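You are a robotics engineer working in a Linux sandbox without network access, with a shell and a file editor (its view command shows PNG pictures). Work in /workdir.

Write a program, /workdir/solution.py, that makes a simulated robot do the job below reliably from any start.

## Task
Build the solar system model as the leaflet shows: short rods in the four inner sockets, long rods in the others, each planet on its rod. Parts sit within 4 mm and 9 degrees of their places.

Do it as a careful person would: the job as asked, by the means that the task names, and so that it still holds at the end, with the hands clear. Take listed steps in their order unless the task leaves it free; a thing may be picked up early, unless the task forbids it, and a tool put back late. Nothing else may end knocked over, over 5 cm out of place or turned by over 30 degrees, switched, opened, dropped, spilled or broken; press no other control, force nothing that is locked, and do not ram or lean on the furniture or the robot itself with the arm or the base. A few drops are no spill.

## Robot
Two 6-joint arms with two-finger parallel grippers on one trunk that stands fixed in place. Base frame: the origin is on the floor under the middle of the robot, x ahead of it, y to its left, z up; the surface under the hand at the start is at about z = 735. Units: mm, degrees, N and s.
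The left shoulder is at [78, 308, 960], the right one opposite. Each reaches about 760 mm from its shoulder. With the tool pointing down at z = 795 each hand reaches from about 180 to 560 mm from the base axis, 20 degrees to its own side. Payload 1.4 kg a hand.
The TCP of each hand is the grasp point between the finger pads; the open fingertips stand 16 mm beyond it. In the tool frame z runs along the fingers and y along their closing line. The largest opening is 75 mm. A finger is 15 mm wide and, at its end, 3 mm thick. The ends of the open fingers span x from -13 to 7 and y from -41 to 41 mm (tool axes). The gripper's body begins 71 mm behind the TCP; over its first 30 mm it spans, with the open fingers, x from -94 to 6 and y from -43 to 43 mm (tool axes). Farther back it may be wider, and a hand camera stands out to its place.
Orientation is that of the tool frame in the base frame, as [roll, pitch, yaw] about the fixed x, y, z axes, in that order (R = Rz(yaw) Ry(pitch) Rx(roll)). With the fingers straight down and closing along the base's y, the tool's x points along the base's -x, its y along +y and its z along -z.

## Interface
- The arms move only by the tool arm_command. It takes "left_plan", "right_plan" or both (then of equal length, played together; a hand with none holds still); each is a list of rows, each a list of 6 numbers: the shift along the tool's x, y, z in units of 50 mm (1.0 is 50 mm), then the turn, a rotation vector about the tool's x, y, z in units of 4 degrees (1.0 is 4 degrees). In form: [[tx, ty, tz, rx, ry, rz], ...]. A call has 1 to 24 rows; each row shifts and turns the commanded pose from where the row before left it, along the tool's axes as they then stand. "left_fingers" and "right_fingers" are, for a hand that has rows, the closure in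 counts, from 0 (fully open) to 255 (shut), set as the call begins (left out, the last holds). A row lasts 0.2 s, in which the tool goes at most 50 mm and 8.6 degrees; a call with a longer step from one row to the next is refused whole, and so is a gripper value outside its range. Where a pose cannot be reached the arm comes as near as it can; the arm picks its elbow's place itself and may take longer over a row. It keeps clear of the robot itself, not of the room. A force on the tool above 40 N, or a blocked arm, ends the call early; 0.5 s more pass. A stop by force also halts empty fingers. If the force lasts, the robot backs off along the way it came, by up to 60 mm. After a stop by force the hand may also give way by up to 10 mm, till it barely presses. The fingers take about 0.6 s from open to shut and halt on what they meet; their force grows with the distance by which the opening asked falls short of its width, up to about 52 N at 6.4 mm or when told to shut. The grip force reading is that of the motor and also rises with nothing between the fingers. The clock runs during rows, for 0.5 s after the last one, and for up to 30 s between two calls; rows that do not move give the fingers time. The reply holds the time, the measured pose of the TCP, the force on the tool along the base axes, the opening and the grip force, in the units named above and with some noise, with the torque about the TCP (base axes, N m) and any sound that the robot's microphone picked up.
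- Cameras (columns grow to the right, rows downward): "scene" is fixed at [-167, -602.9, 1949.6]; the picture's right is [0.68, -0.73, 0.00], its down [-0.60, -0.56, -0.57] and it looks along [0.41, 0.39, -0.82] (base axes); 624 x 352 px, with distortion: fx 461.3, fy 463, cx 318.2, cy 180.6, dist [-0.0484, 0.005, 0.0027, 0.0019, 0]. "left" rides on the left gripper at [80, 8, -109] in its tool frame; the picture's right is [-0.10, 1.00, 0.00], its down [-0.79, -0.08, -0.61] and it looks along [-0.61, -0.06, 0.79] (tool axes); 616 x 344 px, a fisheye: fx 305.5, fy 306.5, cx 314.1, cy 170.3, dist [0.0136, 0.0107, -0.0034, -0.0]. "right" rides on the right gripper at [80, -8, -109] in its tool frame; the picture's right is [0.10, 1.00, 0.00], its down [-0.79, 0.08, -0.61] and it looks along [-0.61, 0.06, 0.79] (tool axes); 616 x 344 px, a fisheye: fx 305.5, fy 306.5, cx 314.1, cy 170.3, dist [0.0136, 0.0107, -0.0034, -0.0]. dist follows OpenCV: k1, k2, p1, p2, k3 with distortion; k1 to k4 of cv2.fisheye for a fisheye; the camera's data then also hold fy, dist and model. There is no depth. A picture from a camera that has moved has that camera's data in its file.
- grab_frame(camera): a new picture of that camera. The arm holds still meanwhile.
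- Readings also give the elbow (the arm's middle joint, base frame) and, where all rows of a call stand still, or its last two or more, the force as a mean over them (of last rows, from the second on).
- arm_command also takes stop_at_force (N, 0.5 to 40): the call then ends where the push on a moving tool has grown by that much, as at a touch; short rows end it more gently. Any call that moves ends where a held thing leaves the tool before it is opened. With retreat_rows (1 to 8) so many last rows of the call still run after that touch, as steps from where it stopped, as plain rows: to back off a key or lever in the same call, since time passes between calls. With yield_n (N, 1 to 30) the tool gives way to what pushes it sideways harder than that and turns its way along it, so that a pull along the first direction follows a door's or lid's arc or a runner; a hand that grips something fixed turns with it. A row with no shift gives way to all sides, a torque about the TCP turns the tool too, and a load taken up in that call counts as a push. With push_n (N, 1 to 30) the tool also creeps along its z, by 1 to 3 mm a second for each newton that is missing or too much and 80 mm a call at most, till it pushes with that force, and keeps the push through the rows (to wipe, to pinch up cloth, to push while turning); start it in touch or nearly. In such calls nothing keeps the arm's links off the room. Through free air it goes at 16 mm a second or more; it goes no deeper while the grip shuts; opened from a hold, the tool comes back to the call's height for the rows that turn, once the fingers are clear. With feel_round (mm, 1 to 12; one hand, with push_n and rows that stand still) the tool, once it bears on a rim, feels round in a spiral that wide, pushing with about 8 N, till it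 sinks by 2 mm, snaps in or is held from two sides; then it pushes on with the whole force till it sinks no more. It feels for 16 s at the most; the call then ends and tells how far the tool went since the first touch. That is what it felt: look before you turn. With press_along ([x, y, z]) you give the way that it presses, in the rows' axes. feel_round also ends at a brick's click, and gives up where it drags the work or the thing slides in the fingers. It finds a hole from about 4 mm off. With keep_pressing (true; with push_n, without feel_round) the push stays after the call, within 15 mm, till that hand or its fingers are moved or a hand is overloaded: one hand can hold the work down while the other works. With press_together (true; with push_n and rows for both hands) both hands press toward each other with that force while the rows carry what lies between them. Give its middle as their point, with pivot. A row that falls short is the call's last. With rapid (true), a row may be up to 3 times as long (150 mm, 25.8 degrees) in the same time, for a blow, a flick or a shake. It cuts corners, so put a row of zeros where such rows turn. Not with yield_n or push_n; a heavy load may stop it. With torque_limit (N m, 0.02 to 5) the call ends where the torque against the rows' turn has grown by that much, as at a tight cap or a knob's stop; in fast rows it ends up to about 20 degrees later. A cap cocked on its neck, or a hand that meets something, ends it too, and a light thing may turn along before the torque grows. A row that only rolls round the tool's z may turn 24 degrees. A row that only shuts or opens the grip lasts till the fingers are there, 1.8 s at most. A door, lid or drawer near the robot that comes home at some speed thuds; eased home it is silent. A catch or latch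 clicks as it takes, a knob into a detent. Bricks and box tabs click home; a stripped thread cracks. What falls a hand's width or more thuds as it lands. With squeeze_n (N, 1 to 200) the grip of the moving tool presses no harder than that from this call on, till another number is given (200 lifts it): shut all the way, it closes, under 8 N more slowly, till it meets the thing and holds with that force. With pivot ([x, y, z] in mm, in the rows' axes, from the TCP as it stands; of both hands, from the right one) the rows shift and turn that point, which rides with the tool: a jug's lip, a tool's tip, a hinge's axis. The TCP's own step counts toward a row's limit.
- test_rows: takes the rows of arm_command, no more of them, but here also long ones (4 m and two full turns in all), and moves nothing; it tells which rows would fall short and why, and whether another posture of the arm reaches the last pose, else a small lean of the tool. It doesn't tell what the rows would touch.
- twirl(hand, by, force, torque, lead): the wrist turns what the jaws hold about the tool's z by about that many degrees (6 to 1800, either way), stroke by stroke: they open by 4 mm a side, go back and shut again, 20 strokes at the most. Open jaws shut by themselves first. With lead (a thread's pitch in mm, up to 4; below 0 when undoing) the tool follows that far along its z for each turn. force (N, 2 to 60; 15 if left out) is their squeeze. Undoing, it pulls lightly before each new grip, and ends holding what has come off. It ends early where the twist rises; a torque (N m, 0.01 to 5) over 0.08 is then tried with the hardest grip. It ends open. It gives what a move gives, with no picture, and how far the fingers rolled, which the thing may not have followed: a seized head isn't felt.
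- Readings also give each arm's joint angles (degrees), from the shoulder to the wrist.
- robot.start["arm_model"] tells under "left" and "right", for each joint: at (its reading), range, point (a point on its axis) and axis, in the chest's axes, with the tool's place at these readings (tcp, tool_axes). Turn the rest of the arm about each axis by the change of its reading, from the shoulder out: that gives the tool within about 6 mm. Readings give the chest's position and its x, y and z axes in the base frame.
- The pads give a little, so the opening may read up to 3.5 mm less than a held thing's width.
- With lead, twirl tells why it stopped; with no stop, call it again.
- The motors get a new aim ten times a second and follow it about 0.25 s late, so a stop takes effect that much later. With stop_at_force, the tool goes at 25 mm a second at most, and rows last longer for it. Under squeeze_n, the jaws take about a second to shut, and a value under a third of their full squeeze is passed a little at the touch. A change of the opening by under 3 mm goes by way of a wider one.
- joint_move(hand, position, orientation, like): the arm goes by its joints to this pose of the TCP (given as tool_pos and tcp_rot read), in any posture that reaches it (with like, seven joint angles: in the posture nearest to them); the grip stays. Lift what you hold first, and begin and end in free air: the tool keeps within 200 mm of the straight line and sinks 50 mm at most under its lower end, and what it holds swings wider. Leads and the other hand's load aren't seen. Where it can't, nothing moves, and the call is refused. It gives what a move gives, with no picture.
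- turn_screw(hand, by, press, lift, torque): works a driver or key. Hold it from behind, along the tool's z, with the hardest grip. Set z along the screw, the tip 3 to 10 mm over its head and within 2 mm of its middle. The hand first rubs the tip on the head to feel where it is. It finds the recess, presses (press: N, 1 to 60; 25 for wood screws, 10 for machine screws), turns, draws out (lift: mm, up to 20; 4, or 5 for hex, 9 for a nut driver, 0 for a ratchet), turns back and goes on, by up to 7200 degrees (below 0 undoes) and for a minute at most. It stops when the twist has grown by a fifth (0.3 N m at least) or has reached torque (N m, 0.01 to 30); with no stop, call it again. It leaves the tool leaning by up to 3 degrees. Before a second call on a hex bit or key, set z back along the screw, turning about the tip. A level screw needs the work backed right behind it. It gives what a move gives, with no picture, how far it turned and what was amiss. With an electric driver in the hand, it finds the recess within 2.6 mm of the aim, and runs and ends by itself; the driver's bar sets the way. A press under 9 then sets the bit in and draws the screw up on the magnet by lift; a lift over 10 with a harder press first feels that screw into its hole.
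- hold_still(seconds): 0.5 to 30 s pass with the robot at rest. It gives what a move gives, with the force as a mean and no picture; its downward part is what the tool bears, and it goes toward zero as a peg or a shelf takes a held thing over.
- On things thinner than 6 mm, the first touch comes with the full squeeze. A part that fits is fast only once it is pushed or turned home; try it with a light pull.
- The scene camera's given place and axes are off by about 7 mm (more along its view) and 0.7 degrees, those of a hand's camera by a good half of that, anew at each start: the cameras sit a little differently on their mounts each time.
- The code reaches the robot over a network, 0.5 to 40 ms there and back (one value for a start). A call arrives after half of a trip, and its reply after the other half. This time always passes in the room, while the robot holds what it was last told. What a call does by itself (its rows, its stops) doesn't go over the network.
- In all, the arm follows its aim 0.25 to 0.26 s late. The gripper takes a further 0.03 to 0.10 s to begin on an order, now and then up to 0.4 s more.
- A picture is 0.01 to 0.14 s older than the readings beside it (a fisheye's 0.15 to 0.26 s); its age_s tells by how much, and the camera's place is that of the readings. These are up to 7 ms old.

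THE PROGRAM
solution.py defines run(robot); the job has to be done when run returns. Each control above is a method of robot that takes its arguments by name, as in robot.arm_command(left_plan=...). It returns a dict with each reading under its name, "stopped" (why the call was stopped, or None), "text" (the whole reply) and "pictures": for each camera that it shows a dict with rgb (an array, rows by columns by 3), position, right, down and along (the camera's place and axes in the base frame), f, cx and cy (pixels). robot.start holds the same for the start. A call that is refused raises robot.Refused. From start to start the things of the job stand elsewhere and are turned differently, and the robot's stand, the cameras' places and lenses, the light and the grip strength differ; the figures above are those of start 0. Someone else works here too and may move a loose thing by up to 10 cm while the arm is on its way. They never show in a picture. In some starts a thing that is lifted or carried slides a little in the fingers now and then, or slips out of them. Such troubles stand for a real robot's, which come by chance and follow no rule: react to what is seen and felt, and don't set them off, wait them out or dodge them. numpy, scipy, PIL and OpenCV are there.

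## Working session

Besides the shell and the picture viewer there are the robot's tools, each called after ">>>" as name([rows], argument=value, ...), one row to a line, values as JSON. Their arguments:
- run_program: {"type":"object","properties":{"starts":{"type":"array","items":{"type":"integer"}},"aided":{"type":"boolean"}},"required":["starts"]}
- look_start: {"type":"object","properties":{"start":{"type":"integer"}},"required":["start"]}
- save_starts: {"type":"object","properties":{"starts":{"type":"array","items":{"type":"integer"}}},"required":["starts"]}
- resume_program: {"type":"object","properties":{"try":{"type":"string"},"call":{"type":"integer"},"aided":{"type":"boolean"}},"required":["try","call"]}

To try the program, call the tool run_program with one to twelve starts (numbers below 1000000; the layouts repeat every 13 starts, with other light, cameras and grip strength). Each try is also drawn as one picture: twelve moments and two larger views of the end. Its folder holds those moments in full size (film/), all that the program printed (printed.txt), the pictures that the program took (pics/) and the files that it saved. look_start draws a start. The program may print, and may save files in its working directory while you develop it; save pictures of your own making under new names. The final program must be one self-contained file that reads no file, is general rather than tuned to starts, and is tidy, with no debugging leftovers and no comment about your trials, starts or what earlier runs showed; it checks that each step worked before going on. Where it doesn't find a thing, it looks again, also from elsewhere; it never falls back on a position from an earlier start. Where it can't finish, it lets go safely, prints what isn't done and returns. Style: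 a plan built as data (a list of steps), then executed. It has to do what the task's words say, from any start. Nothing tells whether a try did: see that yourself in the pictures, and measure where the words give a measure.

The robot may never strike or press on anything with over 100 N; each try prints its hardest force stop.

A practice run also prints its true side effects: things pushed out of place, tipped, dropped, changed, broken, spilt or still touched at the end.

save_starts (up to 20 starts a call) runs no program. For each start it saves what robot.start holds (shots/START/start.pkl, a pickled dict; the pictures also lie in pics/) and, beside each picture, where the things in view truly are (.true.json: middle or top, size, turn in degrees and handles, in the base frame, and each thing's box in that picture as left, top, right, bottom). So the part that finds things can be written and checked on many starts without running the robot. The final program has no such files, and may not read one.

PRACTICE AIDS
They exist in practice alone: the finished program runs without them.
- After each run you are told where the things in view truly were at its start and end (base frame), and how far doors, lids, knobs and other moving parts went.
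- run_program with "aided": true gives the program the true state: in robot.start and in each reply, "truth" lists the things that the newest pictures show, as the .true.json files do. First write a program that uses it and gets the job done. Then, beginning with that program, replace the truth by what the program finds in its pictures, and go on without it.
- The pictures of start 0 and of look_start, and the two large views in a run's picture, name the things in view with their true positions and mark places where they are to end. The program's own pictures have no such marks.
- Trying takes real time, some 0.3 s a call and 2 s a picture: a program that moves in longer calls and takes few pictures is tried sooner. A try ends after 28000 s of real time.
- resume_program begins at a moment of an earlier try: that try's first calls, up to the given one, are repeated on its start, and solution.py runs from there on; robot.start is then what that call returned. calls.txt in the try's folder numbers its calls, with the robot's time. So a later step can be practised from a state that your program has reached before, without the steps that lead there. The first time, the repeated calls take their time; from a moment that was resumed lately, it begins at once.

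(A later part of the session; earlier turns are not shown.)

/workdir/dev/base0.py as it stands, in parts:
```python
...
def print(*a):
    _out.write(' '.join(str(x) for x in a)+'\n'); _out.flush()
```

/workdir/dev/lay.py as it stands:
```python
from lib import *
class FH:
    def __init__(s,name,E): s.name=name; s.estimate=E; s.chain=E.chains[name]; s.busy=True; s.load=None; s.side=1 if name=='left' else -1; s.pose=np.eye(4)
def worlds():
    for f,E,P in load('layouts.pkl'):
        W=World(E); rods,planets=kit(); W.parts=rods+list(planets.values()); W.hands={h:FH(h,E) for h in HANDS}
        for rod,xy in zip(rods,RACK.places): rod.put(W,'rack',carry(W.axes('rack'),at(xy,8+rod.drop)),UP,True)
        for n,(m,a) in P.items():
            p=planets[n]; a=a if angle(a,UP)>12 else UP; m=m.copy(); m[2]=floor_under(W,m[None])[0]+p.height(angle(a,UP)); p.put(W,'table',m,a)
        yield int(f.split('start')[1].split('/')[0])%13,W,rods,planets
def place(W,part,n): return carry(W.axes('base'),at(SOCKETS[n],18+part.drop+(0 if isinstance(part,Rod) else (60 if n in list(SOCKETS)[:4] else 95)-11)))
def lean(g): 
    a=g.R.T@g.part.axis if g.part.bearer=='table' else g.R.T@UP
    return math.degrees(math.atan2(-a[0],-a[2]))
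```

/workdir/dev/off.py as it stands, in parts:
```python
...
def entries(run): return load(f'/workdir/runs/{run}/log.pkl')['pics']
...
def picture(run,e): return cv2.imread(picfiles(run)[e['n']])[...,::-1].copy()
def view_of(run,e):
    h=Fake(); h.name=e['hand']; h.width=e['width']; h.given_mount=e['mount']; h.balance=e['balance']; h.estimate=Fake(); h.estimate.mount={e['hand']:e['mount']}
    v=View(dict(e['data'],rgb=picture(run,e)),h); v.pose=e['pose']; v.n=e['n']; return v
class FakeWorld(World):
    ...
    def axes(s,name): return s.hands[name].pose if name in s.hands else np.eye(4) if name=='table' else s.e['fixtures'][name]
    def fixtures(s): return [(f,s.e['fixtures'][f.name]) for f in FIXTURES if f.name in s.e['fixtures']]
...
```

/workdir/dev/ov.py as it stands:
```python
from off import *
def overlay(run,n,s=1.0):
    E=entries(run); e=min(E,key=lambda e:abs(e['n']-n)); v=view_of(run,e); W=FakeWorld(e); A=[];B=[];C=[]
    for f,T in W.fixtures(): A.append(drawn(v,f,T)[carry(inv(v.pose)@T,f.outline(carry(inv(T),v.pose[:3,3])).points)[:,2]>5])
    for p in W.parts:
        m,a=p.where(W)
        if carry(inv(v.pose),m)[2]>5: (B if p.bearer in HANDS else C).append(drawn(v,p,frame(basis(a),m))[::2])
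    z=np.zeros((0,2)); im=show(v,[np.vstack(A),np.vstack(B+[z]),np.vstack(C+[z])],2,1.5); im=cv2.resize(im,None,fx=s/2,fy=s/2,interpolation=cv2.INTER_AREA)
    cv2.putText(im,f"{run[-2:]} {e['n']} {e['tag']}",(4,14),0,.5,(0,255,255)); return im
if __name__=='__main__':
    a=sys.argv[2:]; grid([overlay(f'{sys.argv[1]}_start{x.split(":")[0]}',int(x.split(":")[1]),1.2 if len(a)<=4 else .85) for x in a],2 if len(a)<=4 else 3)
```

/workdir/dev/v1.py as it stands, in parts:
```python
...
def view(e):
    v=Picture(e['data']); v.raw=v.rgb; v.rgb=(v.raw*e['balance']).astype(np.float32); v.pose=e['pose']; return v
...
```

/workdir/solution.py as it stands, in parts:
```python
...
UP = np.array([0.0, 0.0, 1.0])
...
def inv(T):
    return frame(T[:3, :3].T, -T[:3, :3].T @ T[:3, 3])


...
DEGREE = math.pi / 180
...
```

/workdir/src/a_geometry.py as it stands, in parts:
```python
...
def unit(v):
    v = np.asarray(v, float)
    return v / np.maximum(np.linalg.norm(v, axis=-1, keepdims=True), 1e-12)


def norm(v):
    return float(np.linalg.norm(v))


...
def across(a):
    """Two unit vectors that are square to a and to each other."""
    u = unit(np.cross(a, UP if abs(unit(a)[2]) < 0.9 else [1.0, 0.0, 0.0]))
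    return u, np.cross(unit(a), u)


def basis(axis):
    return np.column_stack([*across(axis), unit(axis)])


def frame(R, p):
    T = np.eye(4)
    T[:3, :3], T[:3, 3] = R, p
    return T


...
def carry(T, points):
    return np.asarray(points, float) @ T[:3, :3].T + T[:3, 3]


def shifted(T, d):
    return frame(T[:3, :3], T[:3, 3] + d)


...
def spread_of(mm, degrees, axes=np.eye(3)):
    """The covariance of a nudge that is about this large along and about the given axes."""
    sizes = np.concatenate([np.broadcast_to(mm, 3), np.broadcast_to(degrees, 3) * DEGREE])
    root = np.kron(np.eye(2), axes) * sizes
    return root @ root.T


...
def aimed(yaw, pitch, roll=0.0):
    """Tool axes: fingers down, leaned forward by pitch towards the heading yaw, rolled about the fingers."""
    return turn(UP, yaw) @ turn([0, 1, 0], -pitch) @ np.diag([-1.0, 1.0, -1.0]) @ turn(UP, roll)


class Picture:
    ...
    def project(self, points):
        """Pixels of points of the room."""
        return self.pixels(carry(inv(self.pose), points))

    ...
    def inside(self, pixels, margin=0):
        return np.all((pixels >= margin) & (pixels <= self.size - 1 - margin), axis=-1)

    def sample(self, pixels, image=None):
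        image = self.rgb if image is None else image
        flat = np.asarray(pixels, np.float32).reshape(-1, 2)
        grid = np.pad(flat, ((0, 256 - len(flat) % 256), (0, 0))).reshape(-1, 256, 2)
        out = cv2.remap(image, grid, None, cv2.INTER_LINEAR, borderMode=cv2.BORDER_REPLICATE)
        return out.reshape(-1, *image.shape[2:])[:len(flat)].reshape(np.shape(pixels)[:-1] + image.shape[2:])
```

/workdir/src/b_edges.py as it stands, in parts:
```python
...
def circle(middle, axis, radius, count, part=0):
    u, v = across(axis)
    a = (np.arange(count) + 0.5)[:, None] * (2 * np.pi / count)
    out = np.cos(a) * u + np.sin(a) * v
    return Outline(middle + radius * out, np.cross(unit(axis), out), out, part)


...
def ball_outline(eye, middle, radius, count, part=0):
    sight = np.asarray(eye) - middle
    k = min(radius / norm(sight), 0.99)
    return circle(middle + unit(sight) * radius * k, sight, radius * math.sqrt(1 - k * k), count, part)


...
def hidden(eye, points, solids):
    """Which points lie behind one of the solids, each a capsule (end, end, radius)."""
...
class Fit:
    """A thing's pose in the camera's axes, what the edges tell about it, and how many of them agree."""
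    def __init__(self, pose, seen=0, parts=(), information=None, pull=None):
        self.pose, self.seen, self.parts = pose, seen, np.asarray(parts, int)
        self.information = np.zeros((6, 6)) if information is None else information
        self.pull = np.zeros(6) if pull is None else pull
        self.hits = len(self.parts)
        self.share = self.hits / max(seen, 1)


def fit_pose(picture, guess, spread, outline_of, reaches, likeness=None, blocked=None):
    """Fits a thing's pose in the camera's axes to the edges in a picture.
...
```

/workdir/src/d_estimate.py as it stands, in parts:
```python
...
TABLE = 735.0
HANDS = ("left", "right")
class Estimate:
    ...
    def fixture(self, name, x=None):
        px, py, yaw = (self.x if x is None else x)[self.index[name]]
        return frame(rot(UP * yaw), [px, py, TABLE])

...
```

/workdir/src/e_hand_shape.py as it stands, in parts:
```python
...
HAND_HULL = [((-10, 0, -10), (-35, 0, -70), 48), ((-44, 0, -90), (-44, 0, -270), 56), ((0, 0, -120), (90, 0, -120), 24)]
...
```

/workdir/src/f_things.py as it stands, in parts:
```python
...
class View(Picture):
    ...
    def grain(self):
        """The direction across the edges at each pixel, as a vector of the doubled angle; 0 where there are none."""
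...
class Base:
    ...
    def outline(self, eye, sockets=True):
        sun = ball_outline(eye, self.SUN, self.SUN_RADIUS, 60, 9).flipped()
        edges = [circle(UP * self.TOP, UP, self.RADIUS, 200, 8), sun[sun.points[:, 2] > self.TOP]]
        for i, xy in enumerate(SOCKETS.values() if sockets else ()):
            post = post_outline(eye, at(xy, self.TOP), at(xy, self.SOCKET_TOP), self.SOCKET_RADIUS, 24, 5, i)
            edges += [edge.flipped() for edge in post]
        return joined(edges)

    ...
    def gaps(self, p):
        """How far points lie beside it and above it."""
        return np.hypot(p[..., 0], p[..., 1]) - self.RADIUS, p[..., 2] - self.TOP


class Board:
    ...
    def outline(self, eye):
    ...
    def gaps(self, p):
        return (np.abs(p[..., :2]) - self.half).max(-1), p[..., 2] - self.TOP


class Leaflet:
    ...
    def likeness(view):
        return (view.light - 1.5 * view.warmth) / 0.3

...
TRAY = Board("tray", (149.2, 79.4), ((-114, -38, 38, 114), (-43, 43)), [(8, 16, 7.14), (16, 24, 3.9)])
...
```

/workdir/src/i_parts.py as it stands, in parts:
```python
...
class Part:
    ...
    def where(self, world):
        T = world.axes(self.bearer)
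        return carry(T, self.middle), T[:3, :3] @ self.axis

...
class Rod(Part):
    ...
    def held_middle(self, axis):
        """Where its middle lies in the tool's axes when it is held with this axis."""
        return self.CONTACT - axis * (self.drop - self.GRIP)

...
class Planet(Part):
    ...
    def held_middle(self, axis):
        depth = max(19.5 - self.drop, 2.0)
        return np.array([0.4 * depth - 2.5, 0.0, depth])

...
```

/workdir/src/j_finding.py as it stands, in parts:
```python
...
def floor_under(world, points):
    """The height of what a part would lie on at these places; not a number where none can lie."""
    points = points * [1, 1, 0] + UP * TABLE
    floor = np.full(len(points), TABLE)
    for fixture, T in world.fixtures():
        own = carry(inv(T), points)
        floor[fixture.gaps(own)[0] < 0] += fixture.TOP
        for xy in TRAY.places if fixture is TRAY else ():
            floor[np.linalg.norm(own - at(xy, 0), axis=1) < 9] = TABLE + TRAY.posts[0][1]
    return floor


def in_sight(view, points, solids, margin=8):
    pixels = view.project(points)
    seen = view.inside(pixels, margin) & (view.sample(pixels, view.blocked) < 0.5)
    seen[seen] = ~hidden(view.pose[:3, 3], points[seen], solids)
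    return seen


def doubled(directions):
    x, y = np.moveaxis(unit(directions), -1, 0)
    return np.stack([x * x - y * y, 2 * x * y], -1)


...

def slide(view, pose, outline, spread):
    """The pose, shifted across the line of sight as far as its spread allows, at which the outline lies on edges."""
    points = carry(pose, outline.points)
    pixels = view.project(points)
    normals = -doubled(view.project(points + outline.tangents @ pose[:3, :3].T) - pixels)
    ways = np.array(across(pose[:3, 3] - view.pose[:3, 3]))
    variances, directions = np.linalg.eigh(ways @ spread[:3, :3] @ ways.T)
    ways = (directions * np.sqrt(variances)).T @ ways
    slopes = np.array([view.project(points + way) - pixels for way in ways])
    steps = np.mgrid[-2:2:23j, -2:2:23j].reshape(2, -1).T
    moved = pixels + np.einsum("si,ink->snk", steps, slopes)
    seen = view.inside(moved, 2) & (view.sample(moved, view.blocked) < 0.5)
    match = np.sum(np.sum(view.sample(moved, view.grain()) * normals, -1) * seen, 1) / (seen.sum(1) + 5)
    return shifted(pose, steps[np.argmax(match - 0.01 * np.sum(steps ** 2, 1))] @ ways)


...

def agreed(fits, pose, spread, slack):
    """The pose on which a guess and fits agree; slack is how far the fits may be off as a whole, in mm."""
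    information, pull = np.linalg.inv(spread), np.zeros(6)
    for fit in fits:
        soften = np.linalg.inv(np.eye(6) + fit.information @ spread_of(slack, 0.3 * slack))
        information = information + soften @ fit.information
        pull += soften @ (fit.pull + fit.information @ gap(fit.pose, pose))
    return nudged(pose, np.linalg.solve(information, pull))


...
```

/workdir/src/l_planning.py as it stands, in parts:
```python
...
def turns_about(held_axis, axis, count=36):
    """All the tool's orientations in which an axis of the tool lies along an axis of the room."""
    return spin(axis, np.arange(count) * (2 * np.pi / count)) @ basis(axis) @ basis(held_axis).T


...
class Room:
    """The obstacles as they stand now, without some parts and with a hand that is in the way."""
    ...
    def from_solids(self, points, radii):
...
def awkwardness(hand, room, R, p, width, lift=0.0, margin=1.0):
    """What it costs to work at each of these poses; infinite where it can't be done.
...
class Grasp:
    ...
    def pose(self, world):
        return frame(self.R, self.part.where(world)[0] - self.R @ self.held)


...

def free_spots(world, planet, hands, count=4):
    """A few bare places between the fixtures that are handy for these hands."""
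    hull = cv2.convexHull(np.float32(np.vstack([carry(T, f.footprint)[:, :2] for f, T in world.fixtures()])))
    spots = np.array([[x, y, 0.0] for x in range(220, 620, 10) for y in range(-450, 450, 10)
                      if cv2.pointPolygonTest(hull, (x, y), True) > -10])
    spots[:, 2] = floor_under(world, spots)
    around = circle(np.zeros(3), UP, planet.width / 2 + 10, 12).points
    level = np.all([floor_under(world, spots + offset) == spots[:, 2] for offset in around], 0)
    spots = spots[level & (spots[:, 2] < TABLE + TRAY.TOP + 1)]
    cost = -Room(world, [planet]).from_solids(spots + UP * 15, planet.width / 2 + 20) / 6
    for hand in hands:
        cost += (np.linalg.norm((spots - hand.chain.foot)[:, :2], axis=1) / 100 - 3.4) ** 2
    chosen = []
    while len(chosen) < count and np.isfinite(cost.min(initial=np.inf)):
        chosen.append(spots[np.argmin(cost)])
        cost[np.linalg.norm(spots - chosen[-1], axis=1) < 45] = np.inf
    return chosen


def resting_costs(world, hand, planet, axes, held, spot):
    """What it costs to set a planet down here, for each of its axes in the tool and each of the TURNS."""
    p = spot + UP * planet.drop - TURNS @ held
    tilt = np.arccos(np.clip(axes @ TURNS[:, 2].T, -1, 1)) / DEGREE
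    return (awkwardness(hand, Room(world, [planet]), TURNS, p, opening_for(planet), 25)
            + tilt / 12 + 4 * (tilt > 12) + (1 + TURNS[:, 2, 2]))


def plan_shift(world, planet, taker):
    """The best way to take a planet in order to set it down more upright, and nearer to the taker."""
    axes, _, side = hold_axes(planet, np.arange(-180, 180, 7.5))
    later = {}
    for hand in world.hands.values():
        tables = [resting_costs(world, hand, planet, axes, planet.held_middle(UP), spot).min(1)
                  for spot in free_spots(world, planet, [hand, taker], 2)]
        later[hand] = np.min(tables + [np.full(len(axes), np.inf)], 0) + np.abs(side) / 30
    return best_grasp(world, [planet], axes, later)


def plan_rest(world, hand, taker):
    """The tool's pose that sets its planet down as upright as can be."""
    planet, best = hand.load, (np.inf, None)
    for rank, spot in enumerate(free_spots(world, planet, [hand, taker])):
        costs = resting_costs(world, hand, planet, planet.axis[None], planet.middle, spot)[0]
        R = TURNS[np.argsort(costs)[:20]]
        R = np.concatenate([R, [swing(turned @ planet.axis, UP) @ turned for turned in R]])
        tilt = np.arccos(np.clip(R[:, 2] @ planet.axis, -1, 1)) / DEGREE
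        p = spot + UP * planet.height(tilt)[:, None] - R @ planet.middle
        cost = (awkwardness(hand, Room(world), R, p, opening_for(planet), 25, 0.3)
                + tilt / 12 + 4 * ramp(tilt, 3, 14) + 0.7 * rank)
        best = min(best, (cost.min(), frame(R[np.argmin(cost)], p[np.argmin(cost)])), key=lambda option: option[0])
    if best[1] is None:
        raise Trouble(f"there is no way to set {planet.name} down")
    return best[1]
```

```bash
cd /workdir; cat > dev/sub.py <<'E'
def sub(f,a,b,c=1):
    f='/workdir/'+f; s=open(f).read(); assert a in s,(f,a); open(f,'w').write(s.replace(a,b,c))
def between(f,a,b,new):
    f='/workdir/'+f; s=open(f).read(); i=s.index(a); j=s.index(b,i+1) if b else len(s); open(f,'w').write(s[:i]+new+s[j:])
E
cd dev; python3 - <<'E'
from sub import *
sub('src/j_finding.py','floor[fixture.gaps(own)[0] < 0]','floor[fixture.gaps(own)[0] < 6]')
sub('src/j_finding.py','axis=1) < 9] = TABLE','axis=1) < 12] = TABLE')
between('src/l_planning.py','def free_spots','def resting_costs','''def free_spots(world, planet, hand, taker):
    """A few bare places between the fixtures that the hand reaches well, and how far they are for the taker."""
    hull = cv2.convexHull(np.float32(np.vstack([carry(T, f.footprint)[:, :2] for f, T in world.fixtures()])))
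    spots = np.array([[x, y, 0.0] for x in range(220, 620, 10) for y in range(-450, 450, 10)
                      if cv2.pointPolygonTest(hull, (x, y), True) > -10])
    spots[:, 2] = floor_under(world, spots)
    around = circle(np.zeros(3), UP, planet.radius + 14, 12).points
    level = np.all([floor_under(world, spots + offset) == spots[:, 2] for offset in around], 0)
    spots = spots[level & (spots[:, 2] < TABLE + TRAY.TOP + 1)]
    room = Room(world, [planet]).from_solids(spots + UP * 15, planet.width / 2 + 20)
    near, far = (np.maximum(np.linalg.norm((spots - arm.chain.foot)[:, :2], axis=1) / 100 - 3.8, 0) ** 2
                 for arm in (hand, taker))
    cost = np.where(room > -12, near + far - room / 8 + np.maximum(310 - spots[:, 0], 0) / 30, np.inf)
    chosen = []
    while len(chosen) < 6 and cost.min(initial=np.inf) < 12:
        best = np.argmin(cost)
        chosen.append((spots[best], far[best] - room[best] / 30 + 1))
        cost[np.linalg.norm(spots - spots[best], axis=1) < 60] = np.inf
    return chosen


''')
sub('src/l_planning.py','''planet.held_middle(UP), spot).min(1)
                  for spot in free_spots(world, planet, [hand, taker], 2)]''','''planet.held_middle(UP), spot).min(1) + cost
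                  for spot, cost in free_spots(world, planet, hand, taker)]''')
sub('src/l_planning.py','''for rank, spot in enumerate(free_spots(world, planet, [hand, taker])):''','''for spot, extra in free_spots(world, planet, hand, taker):''')
sub('src/l_planning.py','0.7 * rank','extra')
E
python3 q5.py | grep -E "inf"
```

```text
0 Jupiter  [tilt 41 direct inf shift 0.5 r pitch 26>15 at [310.  60. 759.]] [tilt 0 direct 0.4 r30 2
1 Mars  [tilt 155 direct inf shift 13.1 r pitch 20>50 at [340.  60. 748.]] [tilt 85 direct inf shift 8.7 r pitch 3>50 at [340.  60. 748.]] [tilt 32 direct inf shift 1.4 l pitch 2>30 at [340.  50. 747.]] [tilt 0 direct 1.1 l23 6
3 Saturn  [tilt 40 direct inf shift 0.4 r pitch 40>0 at [310.   0. 754.]] [tilt 0 direct 0.9 l30 1
3 Uranus  [tilt 46 direct inf shift 1.3 r pitch 31>15 at [310.   0. 752.]] [tilt 0 direct 0.4 l-0 2
3 Neptune  [tilt 175 direct inf shift 16.7 r pitch 47>30 at [310.   0. 753.]] [tilt 105 direct inf shift 8.6 r pitch 23>50 at [310. 220. 753.]] [tilt 32 direct inf shift 1.2 l pitch 2>30 at [310. 250. 752.]] [tilt 0 direct 1.0 l15 6
4 Venus  [tilt 62 direct inf shift 2.8 r pitch 39>22 at [ 330. -110.  749.]] [tilt 0 direct 0.6 r-0 2
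7 Earth  [tilt 154 direct inf shift 17.2 r pitch 20>50 at [250. 140. 751.]] [tilt 127 direct inf shift 11.4 l pitch 30>50 at [240. -30. 751.]] [tilt 47 direct inf shift 1.8 r pitch 32>15 at [240. -30. 749.]] [tilt 0 direct 0.5 l-0 5
12 Jupiter  [tilt 106 direct inf shift 10.9 r pitch 48>30 at [250. -30. 760.]] [tilt 51 direct inf shift 0.6 l pitch 36>15 at [260. 190. 759.]] [tilt 0 direct 0.3 l7 3
```

```bash
cd /workdir/dev; python3 - <<'E'
from sub import *
between('src/j_finding.py','def slide','def agreed','''def edge_match(view, pose, outline, shifts=np.zeros((1, 3))):
    """How well an outline lies along the picture's edges (1 at best), for each of these small shifts of it."""
    points = carry(pose, outline.points)
    pixels = view.project(points)
    normals = -doubled(view.project(points + outline.tangents @ pose[:3, :3].T) - pixels)
    slopes = np.array([view.project(points + way) - pixels for way in np.eye(3)])
    moved = pixels + np.einsum("si,ink->snk", shifts, slopes)
    seen = view.inside(moved, 2) & (view.sample(moved, view.blocked) < 0.5)
    return np.sum(np.sum(view.sample(moved, view.grain()) * normals, -1) * seen, 1) / (seen.sum(1) + 5)


def fit_part(world, view, part, pose, spread):
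    """Fits a part's outline to a picture. The poses, the fit's too, and the spread are in the room's axes.

    The outline is first slid across the line of sight, as far as its spread allows, on to the best edges.
    """
    solids = [(carry(inv(pose), a), carry(inv(pose), b), radius) for a, b, radius in world.solids([part])]

    def outline_of(eye):
        edges = part.outline(eye)
        return edges[~hidden(eye, edges.points, solids)]

    ways = np.array(across(pose[:3, 3] - view.pose[:3, 3]))
    variances, directions = np.linalg.eigh(ways @ spread[:3, :3] @ ways.T)
    steps = np.mgrid[-2:2:23j, -2:2:23j].reshape(2, -1).T
    shifts = steps @ (directions * np.sqrt(variances)).T @ ways
    match = edge_match(view, pose, outline_of(carry(inv(pose), view.pose[:3, 3])), shifts)
    guess = shifted(pose, shifts[np.argmax(match - 0.01 * np.sum(steps ** 2, 1))])
    R = np.kron(np.eye(2), view.pose[:3, :3])
    reaches = (5, 3, 2, 2) if np.trace(spread[3:, 3:]) > 0.002 else (3, 2, 2)
    fit = fit_pose(view, inv(view.pose) @ guess, R.T @ spread @ R, outline_of, reaches, None, view.blocked)
    found = Fit(view.pose @ fit.pose, fit.seen, fit.parts, R @ fit.information @ R.T, R @ fit.pull)
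    found.match = edge_match(view, found.pose, outline_of(inv(fit.pose)[:3, 3]))[0]
    return found


''')
sub('src/b_edges.py','''        self.share = self.hits / max(seen, 1)
''','''        self.share = self.hits / max(seen, 1)
        self.good = self.hits >= 25 and self.share >= 0.55
        self.match = 0.0
''')
E
cat > q7.py <<'E'
from off import *
import collections
rng=np.random.default_rng(0); R=collections.defaultdict(list)
def colour(v,p,m):
    o=ball_outline(v.pose[:3,3],m,p.radius,20).points; px=v.project(np.vstack([m+k*(o-m) for k in (.3,.55,.8)])); ok=v.inside(px)&(v.sample(px,v.blocked)<.5)
    return (v.sample(px,p.likeness(v))*ok).sum()/max(ok.sum(),1)
for run in sorted(glob.glob('/workdir/runs/016_*')):
    run=os.path.basename(run)
    for e in entries(run):
        if e['tag'] not in('pick','fit') or e['width']<19: continue
        W=FakeWorld(e); v=None
        for p in W.parts:
            m,a=p.where(W)
            if p.bearer in HANDS or norm(m-e['tools'][e['hand']][:3,3])>(75 if isinstance(p,Planet) else 62): continue
            v=v or view_of(run,e); key=p.name+(' seated' if p.bearer=='base' and not isinstance(p,Planet) else '')
            mm=(4,4,2) if isinstance(p,Planet) else 1.5
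            f=fit_part(W,v,p,frame(basis(a),m),spread_of(mm,6. if p.name=='Saturn' else .1)); R[key,1].append((f.match,colour(v,p,f.pose[:3,3]) if isinstance(p,Planet) else 0,f.share,f.seen,run[-2:],e['n']))
            d=np.append(unit(rng.normal(size=2))*rng.uniform(2.2,3.2)*max(p.radius,8),0)
            if in_sight(v,(m+d)[None],W.solids([p]))[0] and all(norm(m+d-q.where(W)[0])>25 for q in W.parts if q is not p):
                f=fit_part(W,v,p,frame(basis(a),m+d),spread_of(mm,6. if p.name=='Saturn' else .1)); R[key,0].append((f.match,colour(v,p,f.pose[:3,3]) if isinstance(p,Planet) else 0,f.share,f.seen,run[-2:],e['n']))
for k in sorted(R):
    A=np.array([r[:4] for r in R[k]]); o=np.argsort(A[:,0]*(1 if k[1] else -1))[:3]
    print(k,len(A),'med',np.median(A,0),'worst',[(round(A[i,0],2),round(A[i,1],2),*R[k][i][4:]) for i in o], 'colour',A[:,1].min().round(2) if k[1] else A[:,1].max().round(2))
E
python3 q7.py | sed 's/np.float64//g;s/  */ /g'
```

```text
('Earth', 0) 23 med [ 0.2 0.24 0.53 72. ] worst [((0.34), (0.08), '30', 215), ((0.26), (0.24), '35', 192), ((0.25), (0.44), '37', 177)] colour 0.49
('Earth', 1) 40 med [ 0.79 0.78 0.96 72. ] worst [((0.72), (0.76), '36', 156), ((0.73), (0.73), '28', 164), ((0.75), (0.83), '37', 194)] colour 0.6
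('Jupiter', 0) 22 med [ 0.08 0.4 0.52 60.5 ] worst [((0.39), (0.2), '36', 310), ((0.28), (0.15), '36', 296), ((0.26), (0.58), '37', 319)] colour 0.62
('Jupiter', 1) 25 med [ 0.79 0.78 0.9 72. ] worst [((0.69), (0.72), '34', 253), ((0.69), (0.71), '37', 322), ((0.72), (0.71), '30', 365)] colour 0.4
('Mars', 0) 30 med [ 0.22 0.09 0.49 70.5 ] worst [((0.39), (0.09), '26', 225), ((0.32), (0.09), '28', 193), ((0.32), (0.1), '29', 166)] colour 0.11
('Mars', 1) 38 med [ 0.88 0.84 1. 72. ] worst [((0.09), (0.01), '32', 177), ((0.74), (0.85), '26', 325), ((0.8), (0.67), '37', 200)] colour 0.01
('Mercury', 0) 30 med [ 0.17 0.25 0.54 72. ] worst [((0.39), (0.0), '30', 136), ((0.38), (0.21), '26', 114), ((0.31), (0.1), '36', 109)] colour 0.76
('Mercury', 1) 36 med [ 0.72 0.9 0.92 72. ] worst [((0.39), (0.0), '26', 209), ((0.61), (0.06), '28', 122), ((0.62), (0.74), '28', 138)] colour 0.0
('Neptune', 0) 16 med [ 0.14 0.01 0.5 69. ] worst [((0.4), (0.02), '28', 387), ((0.37), (0.02), '38', 321), ((0.37), (0.01), '27', 377)] colour 0.07
('Neptune', 1) 19 med [ 0.88 0.92 1. 64. ] worst [((0.05), (0.43), '31', 359), ((0.65), (0.8), '27', 380), ((0.7), (0.19), '29', 349)] colour 0.19
('Saturn', 0) 23 med [ 0.15 0.07 0.5 138. ] worst [((0.54), (0.09), '32', 352), ((0.51), (0.54), '37', 334), ((0.48), (0.06), '28', 293)] colour 0.54
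('Saturn', 1) 28 med [ 0.83 0.62 0.88 151. ] worst [((0.49), (0.85), '31', 328), ((0.52), (0.81), '31', 325), ((0.71), (0.52), '37', 334)] colour 0.16
('Uranus', 0) 31 med [ 0.13 0.01 0.53 72. ] worst [((0.85), (0.0), '26', 418), ((0.39), (0.0), '38', 300), ((0.23), (0.01), '35', 347)] colour 0.76
('Uranus', 1) 36 med [ 0.87 0.96 0.98 72. ] worst [((0.04), (0.01), '37', 352), ((0.16), (0.0), '28', 148), ((0.17), (0.01), '32', 174)] colour 0.0
('Venus', 0) 27 med [ 0.12 0.01 0.55 69. ] worst [((0.41), (0.04), '26', 183), ((0.32), (0.66), '34', 114), ((0.28), (0.75), '34', 117)] colour 0.96
('Venus', 1) 30 med [ 0.81 0.78 0.96 72. ] worst [((0.33), (0.61), '30', 139), ((0.62), (0.45), '36', 139), ((0.65), (0.46), '37', 137)] colour 0.04
('long rod seated', 0) 1 med [ 0.29 0. 0.44 101. ] worst [((0.29), (0.0), '35', 344)] colour 0.0
('long rod seated', 1) 1 med [ 0.62 0. 0.83 90. ] worst [((0.62), (0.0), '35', 344)] colour 0.0
('short rod', 0) 2 med [ 0.13 0. 0.41 69.5 ] worst [((0.15), (0.0), '32', 62), ((0.12), (0.0), '26', 94)] colour 0.0
('short rod', 1) 2 med [ 0.59 0. 0.88 52. ] worst [((0.54), (0.0), '32', 62), ((0.65), (0.0), '26', 94)] colour 0.0
('short rod seated', 0) 41 med [ 0.12 0. 0.53 77. ] worst [((0.54), (0.0), '26', 39), ((0.45), (0.0), '32', 37), ((0.42), (0.0), '31', 37)] colour 0.0
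('short rod seated', 1) 45 med [ 0.61 0. 0.89 54. ] worst [((0.46), (0.0), '32', 106), ((0.49), (0.0), '30', 100), ((0.5), (0.0), '35', 111)] colour 0.0
```

```bash
cd /workdir/dev; python3 ov.py 016 32:177 28:148 37:352 31:359 30:139 31:325 26:209 28:122 32:174
```

```text
(no output)
```

View /workdir/v/a.png

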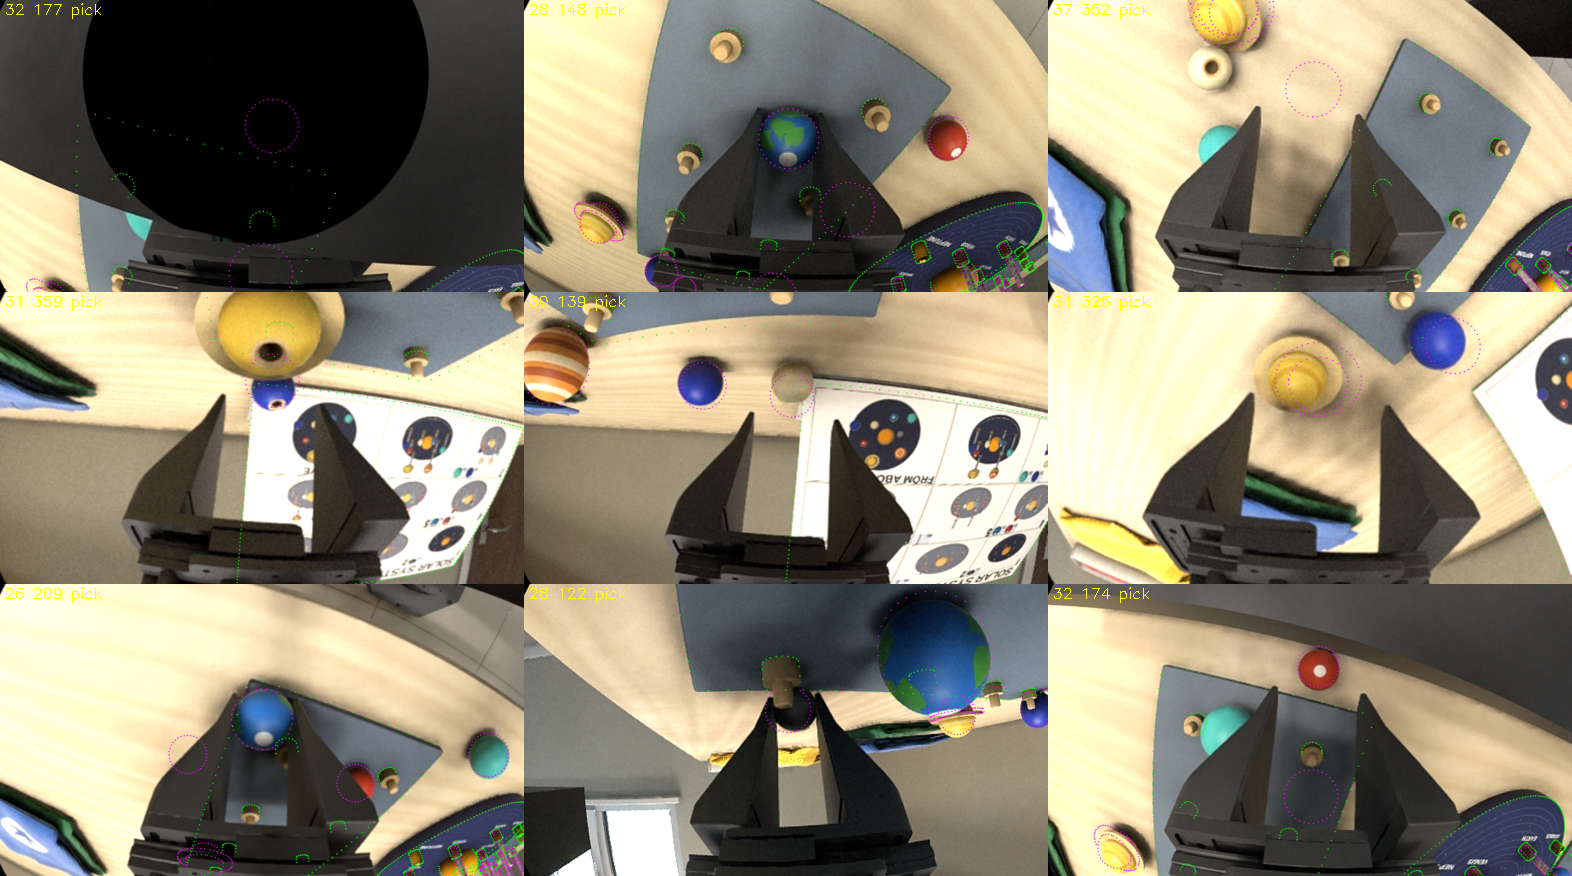

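```bash
cd /workdir/dev; cat > q8.py <<'E'
from lay import *
Ws=[w for w in worlds()][:13:4]; res=[]
def sight(phi): return np.array([math.sin(phi*DEGREE),0,math.cos(phi*DEGREE)])
W=Ws[0][1]; L,H=W.hands['left'],W.hands['right']
for x,y,z,yaw,pitch in itertools.product((300,350,400,450),(80,130,180,230),(950,1000,1050,1100),(-40,-55,-70,-85,-100),(35,50,65,80)):
    post=frame(aimed(yaw,pitch),[x,y,z]); c0=awkwardness(L,Room(W),post[None,:3,:3],post[None,:3,3],0)[0]
    if c0>1.2: continue
    L.pose=post; cam=post@W.estimate.mount['left']; stage=carry(cam,270*unit([0,-0.2,1])); room=Room(W,hand=L); cs=[]
    if stage[0]>520: continue
    for phi in (45,-30,-105):
        R=turns_about(sight(phi),unit(cam[:3,3]-stage),36); cs.append(awkwardness(H,room,R,stage-R@[0,0,4.],50).min())
        if cs[-1]>3: break
    else: res.append((c0+max(cs)+sum(cs)/3,x,y,z,yaw,pitch,round(c0,1),np.round(cs,1),stage.round()))
for r in sorted(res,key=lambda r:r[0])[:14]: print(*r)
E
python3 q8.py
```

```text
5.093466061452604 450 230 1100 -55 50 1.0 [1.1 0.6 2.6] [ 516.  123. 1046.]
```

```bash
cd /workdir/dev; cat > q8.py <<'E'
from lay import *
W=next(worlds())[1]; L,H=W.hands['left'],W.hands['right']; res=[]
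def sight(phi): return np.array([math.sin(phi*DEGREE),0,math.cos(phi*DEGREE)])
PH=list(range(-135,76,15)); room0=Room(W); room0.solids=room0.solids[-2:]
for x,y,z,yaw,pitch in itertools.product((300,360,420,480),(-60,0,60,120),(930,1000,1070,1140),(-25,-45,-65,-85,-105),(0,20,40,60,80)):
    stage=np.array([x,y,z],float); R=aimed(yaw,pitch); M=W.estimate.mount['left']; post=frame(R,stage-R@carry(M,270*unit([0,-0.2,1])))
    c0=awkwardness(L,room0,post[None,:3,:3],post[None,:3,3],0)[0]
    if c0>1.5: continue
    room=Room.__new__(Room); room.fixtures=room0.fixtures; room.solids=room0.solids+[(*carry(post,[a,b]),r) for a,b,r in HAND_HULL]
    R=np.concatenate([turns_about(sight(phi),unit((post@M)[:3,3]-stage),24) for phi in PH]); cs=awkwardness(H,room,R,stage-R@[0,0,4.],50).reshape(len(PH),-1).min(1)
    res.append((c0,cs,(x,y,z,yaw,pitch)))
pickle.dump(res,open('posts.pkl','wb')); print(len(res))
for i,phi in enumerate(PH):
    r=min(res,key=lambda r:r[0]+r[1][i]); print(phi,round(r[0],1),round(r[1][i],1),r[2])
print(PH)
for r in sorted(res,key=lambda r:r[0]+sum(r[1][PH.index(p):PH.index(p)+2].min() for p in(-105,-45,30)))[:8]: print(r[2],round(r[0],1),r[1].round(1))
E
python3 q8.py | sed 's/  */ /g'
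```

```text
383
-135 0.2 inf (300, -60, 930, -25, 40)
-120 0.2 inf (300, -60, 930, -25, 40)
-105 0.0 4.6 (480, 120, 1000, -25, 40)
-90 0.0 0.2 (420, 0, 1000, -45, 40)
-75 0.0 0.1 (300, -60, 1000, -65, 40)
-60 0.1 0.2 (300, 60, 930, -65, 40)
-45 0.1 0.3 (300, 60, 930, -65, 40)
-30 0.1 0.5 (300, 60, 930, -65, 40)
-15 0.5 0.5 (300, 0, 930, -85, 60)
0 0.7 0.9 (300, -60, 930, -85, 80)
15 0.3 0.6 (420, -60, 930, -65, 80)
30 0.1 0.5 (300, -60, 1070, -65, 80)
45 0.0 0.4 (360, 0, 1070, -45, 80)
60 0.0 0.3 (420, -60, 1070, -45, 80)
75 0.0 0.2 (480, -60, 1000, -45, 80)
[-135, -120, -105, -90, -75, -60, -45, -30, -15, 0, 15, 30, 45, 60, 75]
(300, 60, 1070, -45, 60) 0.0 [inf inf inf 0.4 0.3 0.4 0.6 1.3 inf inf inf 1. 0.6 0.5 0.4]
(300, 60, 1140, -45, 60) 0.0 [inf inf 5.8 0.4 0.3 0.4 0.6 1.3 inf inf inf 1.4 0.7 0.5 0.4]
(300, -60, 1070, -65, 80) 0.1 [inf inf inf 0.8 0.3 0.3 0.4 1.3 inf inf 1.7 0.5 0.4 0.3 0.3]
(300, -60, 1140, -65, 80) 0.1 [inf inf inf 0.8 0.4 0.3 0.4 2. inf inf inf 0.5 0.4 0.3 0.2]
(300, -60, 1000, -65, 60) 0.1 [inf inf inf 0.6 0.2 0.3 0.5 1.3 inf inf inf 0.8 0.6 0.5 0.4]
(360, 60, 1070, -45, 60) 0.1 [inf inf inf 0.4 0.3 0.4 0.6 2.3 inf inf inf 2. 0.7 0.5 0.4]
(300, 0, 1070, -65, 60) 0.2 [inf inf inf 0.6 0.2 0.2 0.3 0.6 2.7 inf 3. 0.9 0.6 0.5 0.5]
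(360, 60, 1140, -45, 60) 0.1 [inf inf 5.3 0.4 0.3 0.4 0.6 2.3 inf inf inf 2. 0.7 0.5 0.4]
```

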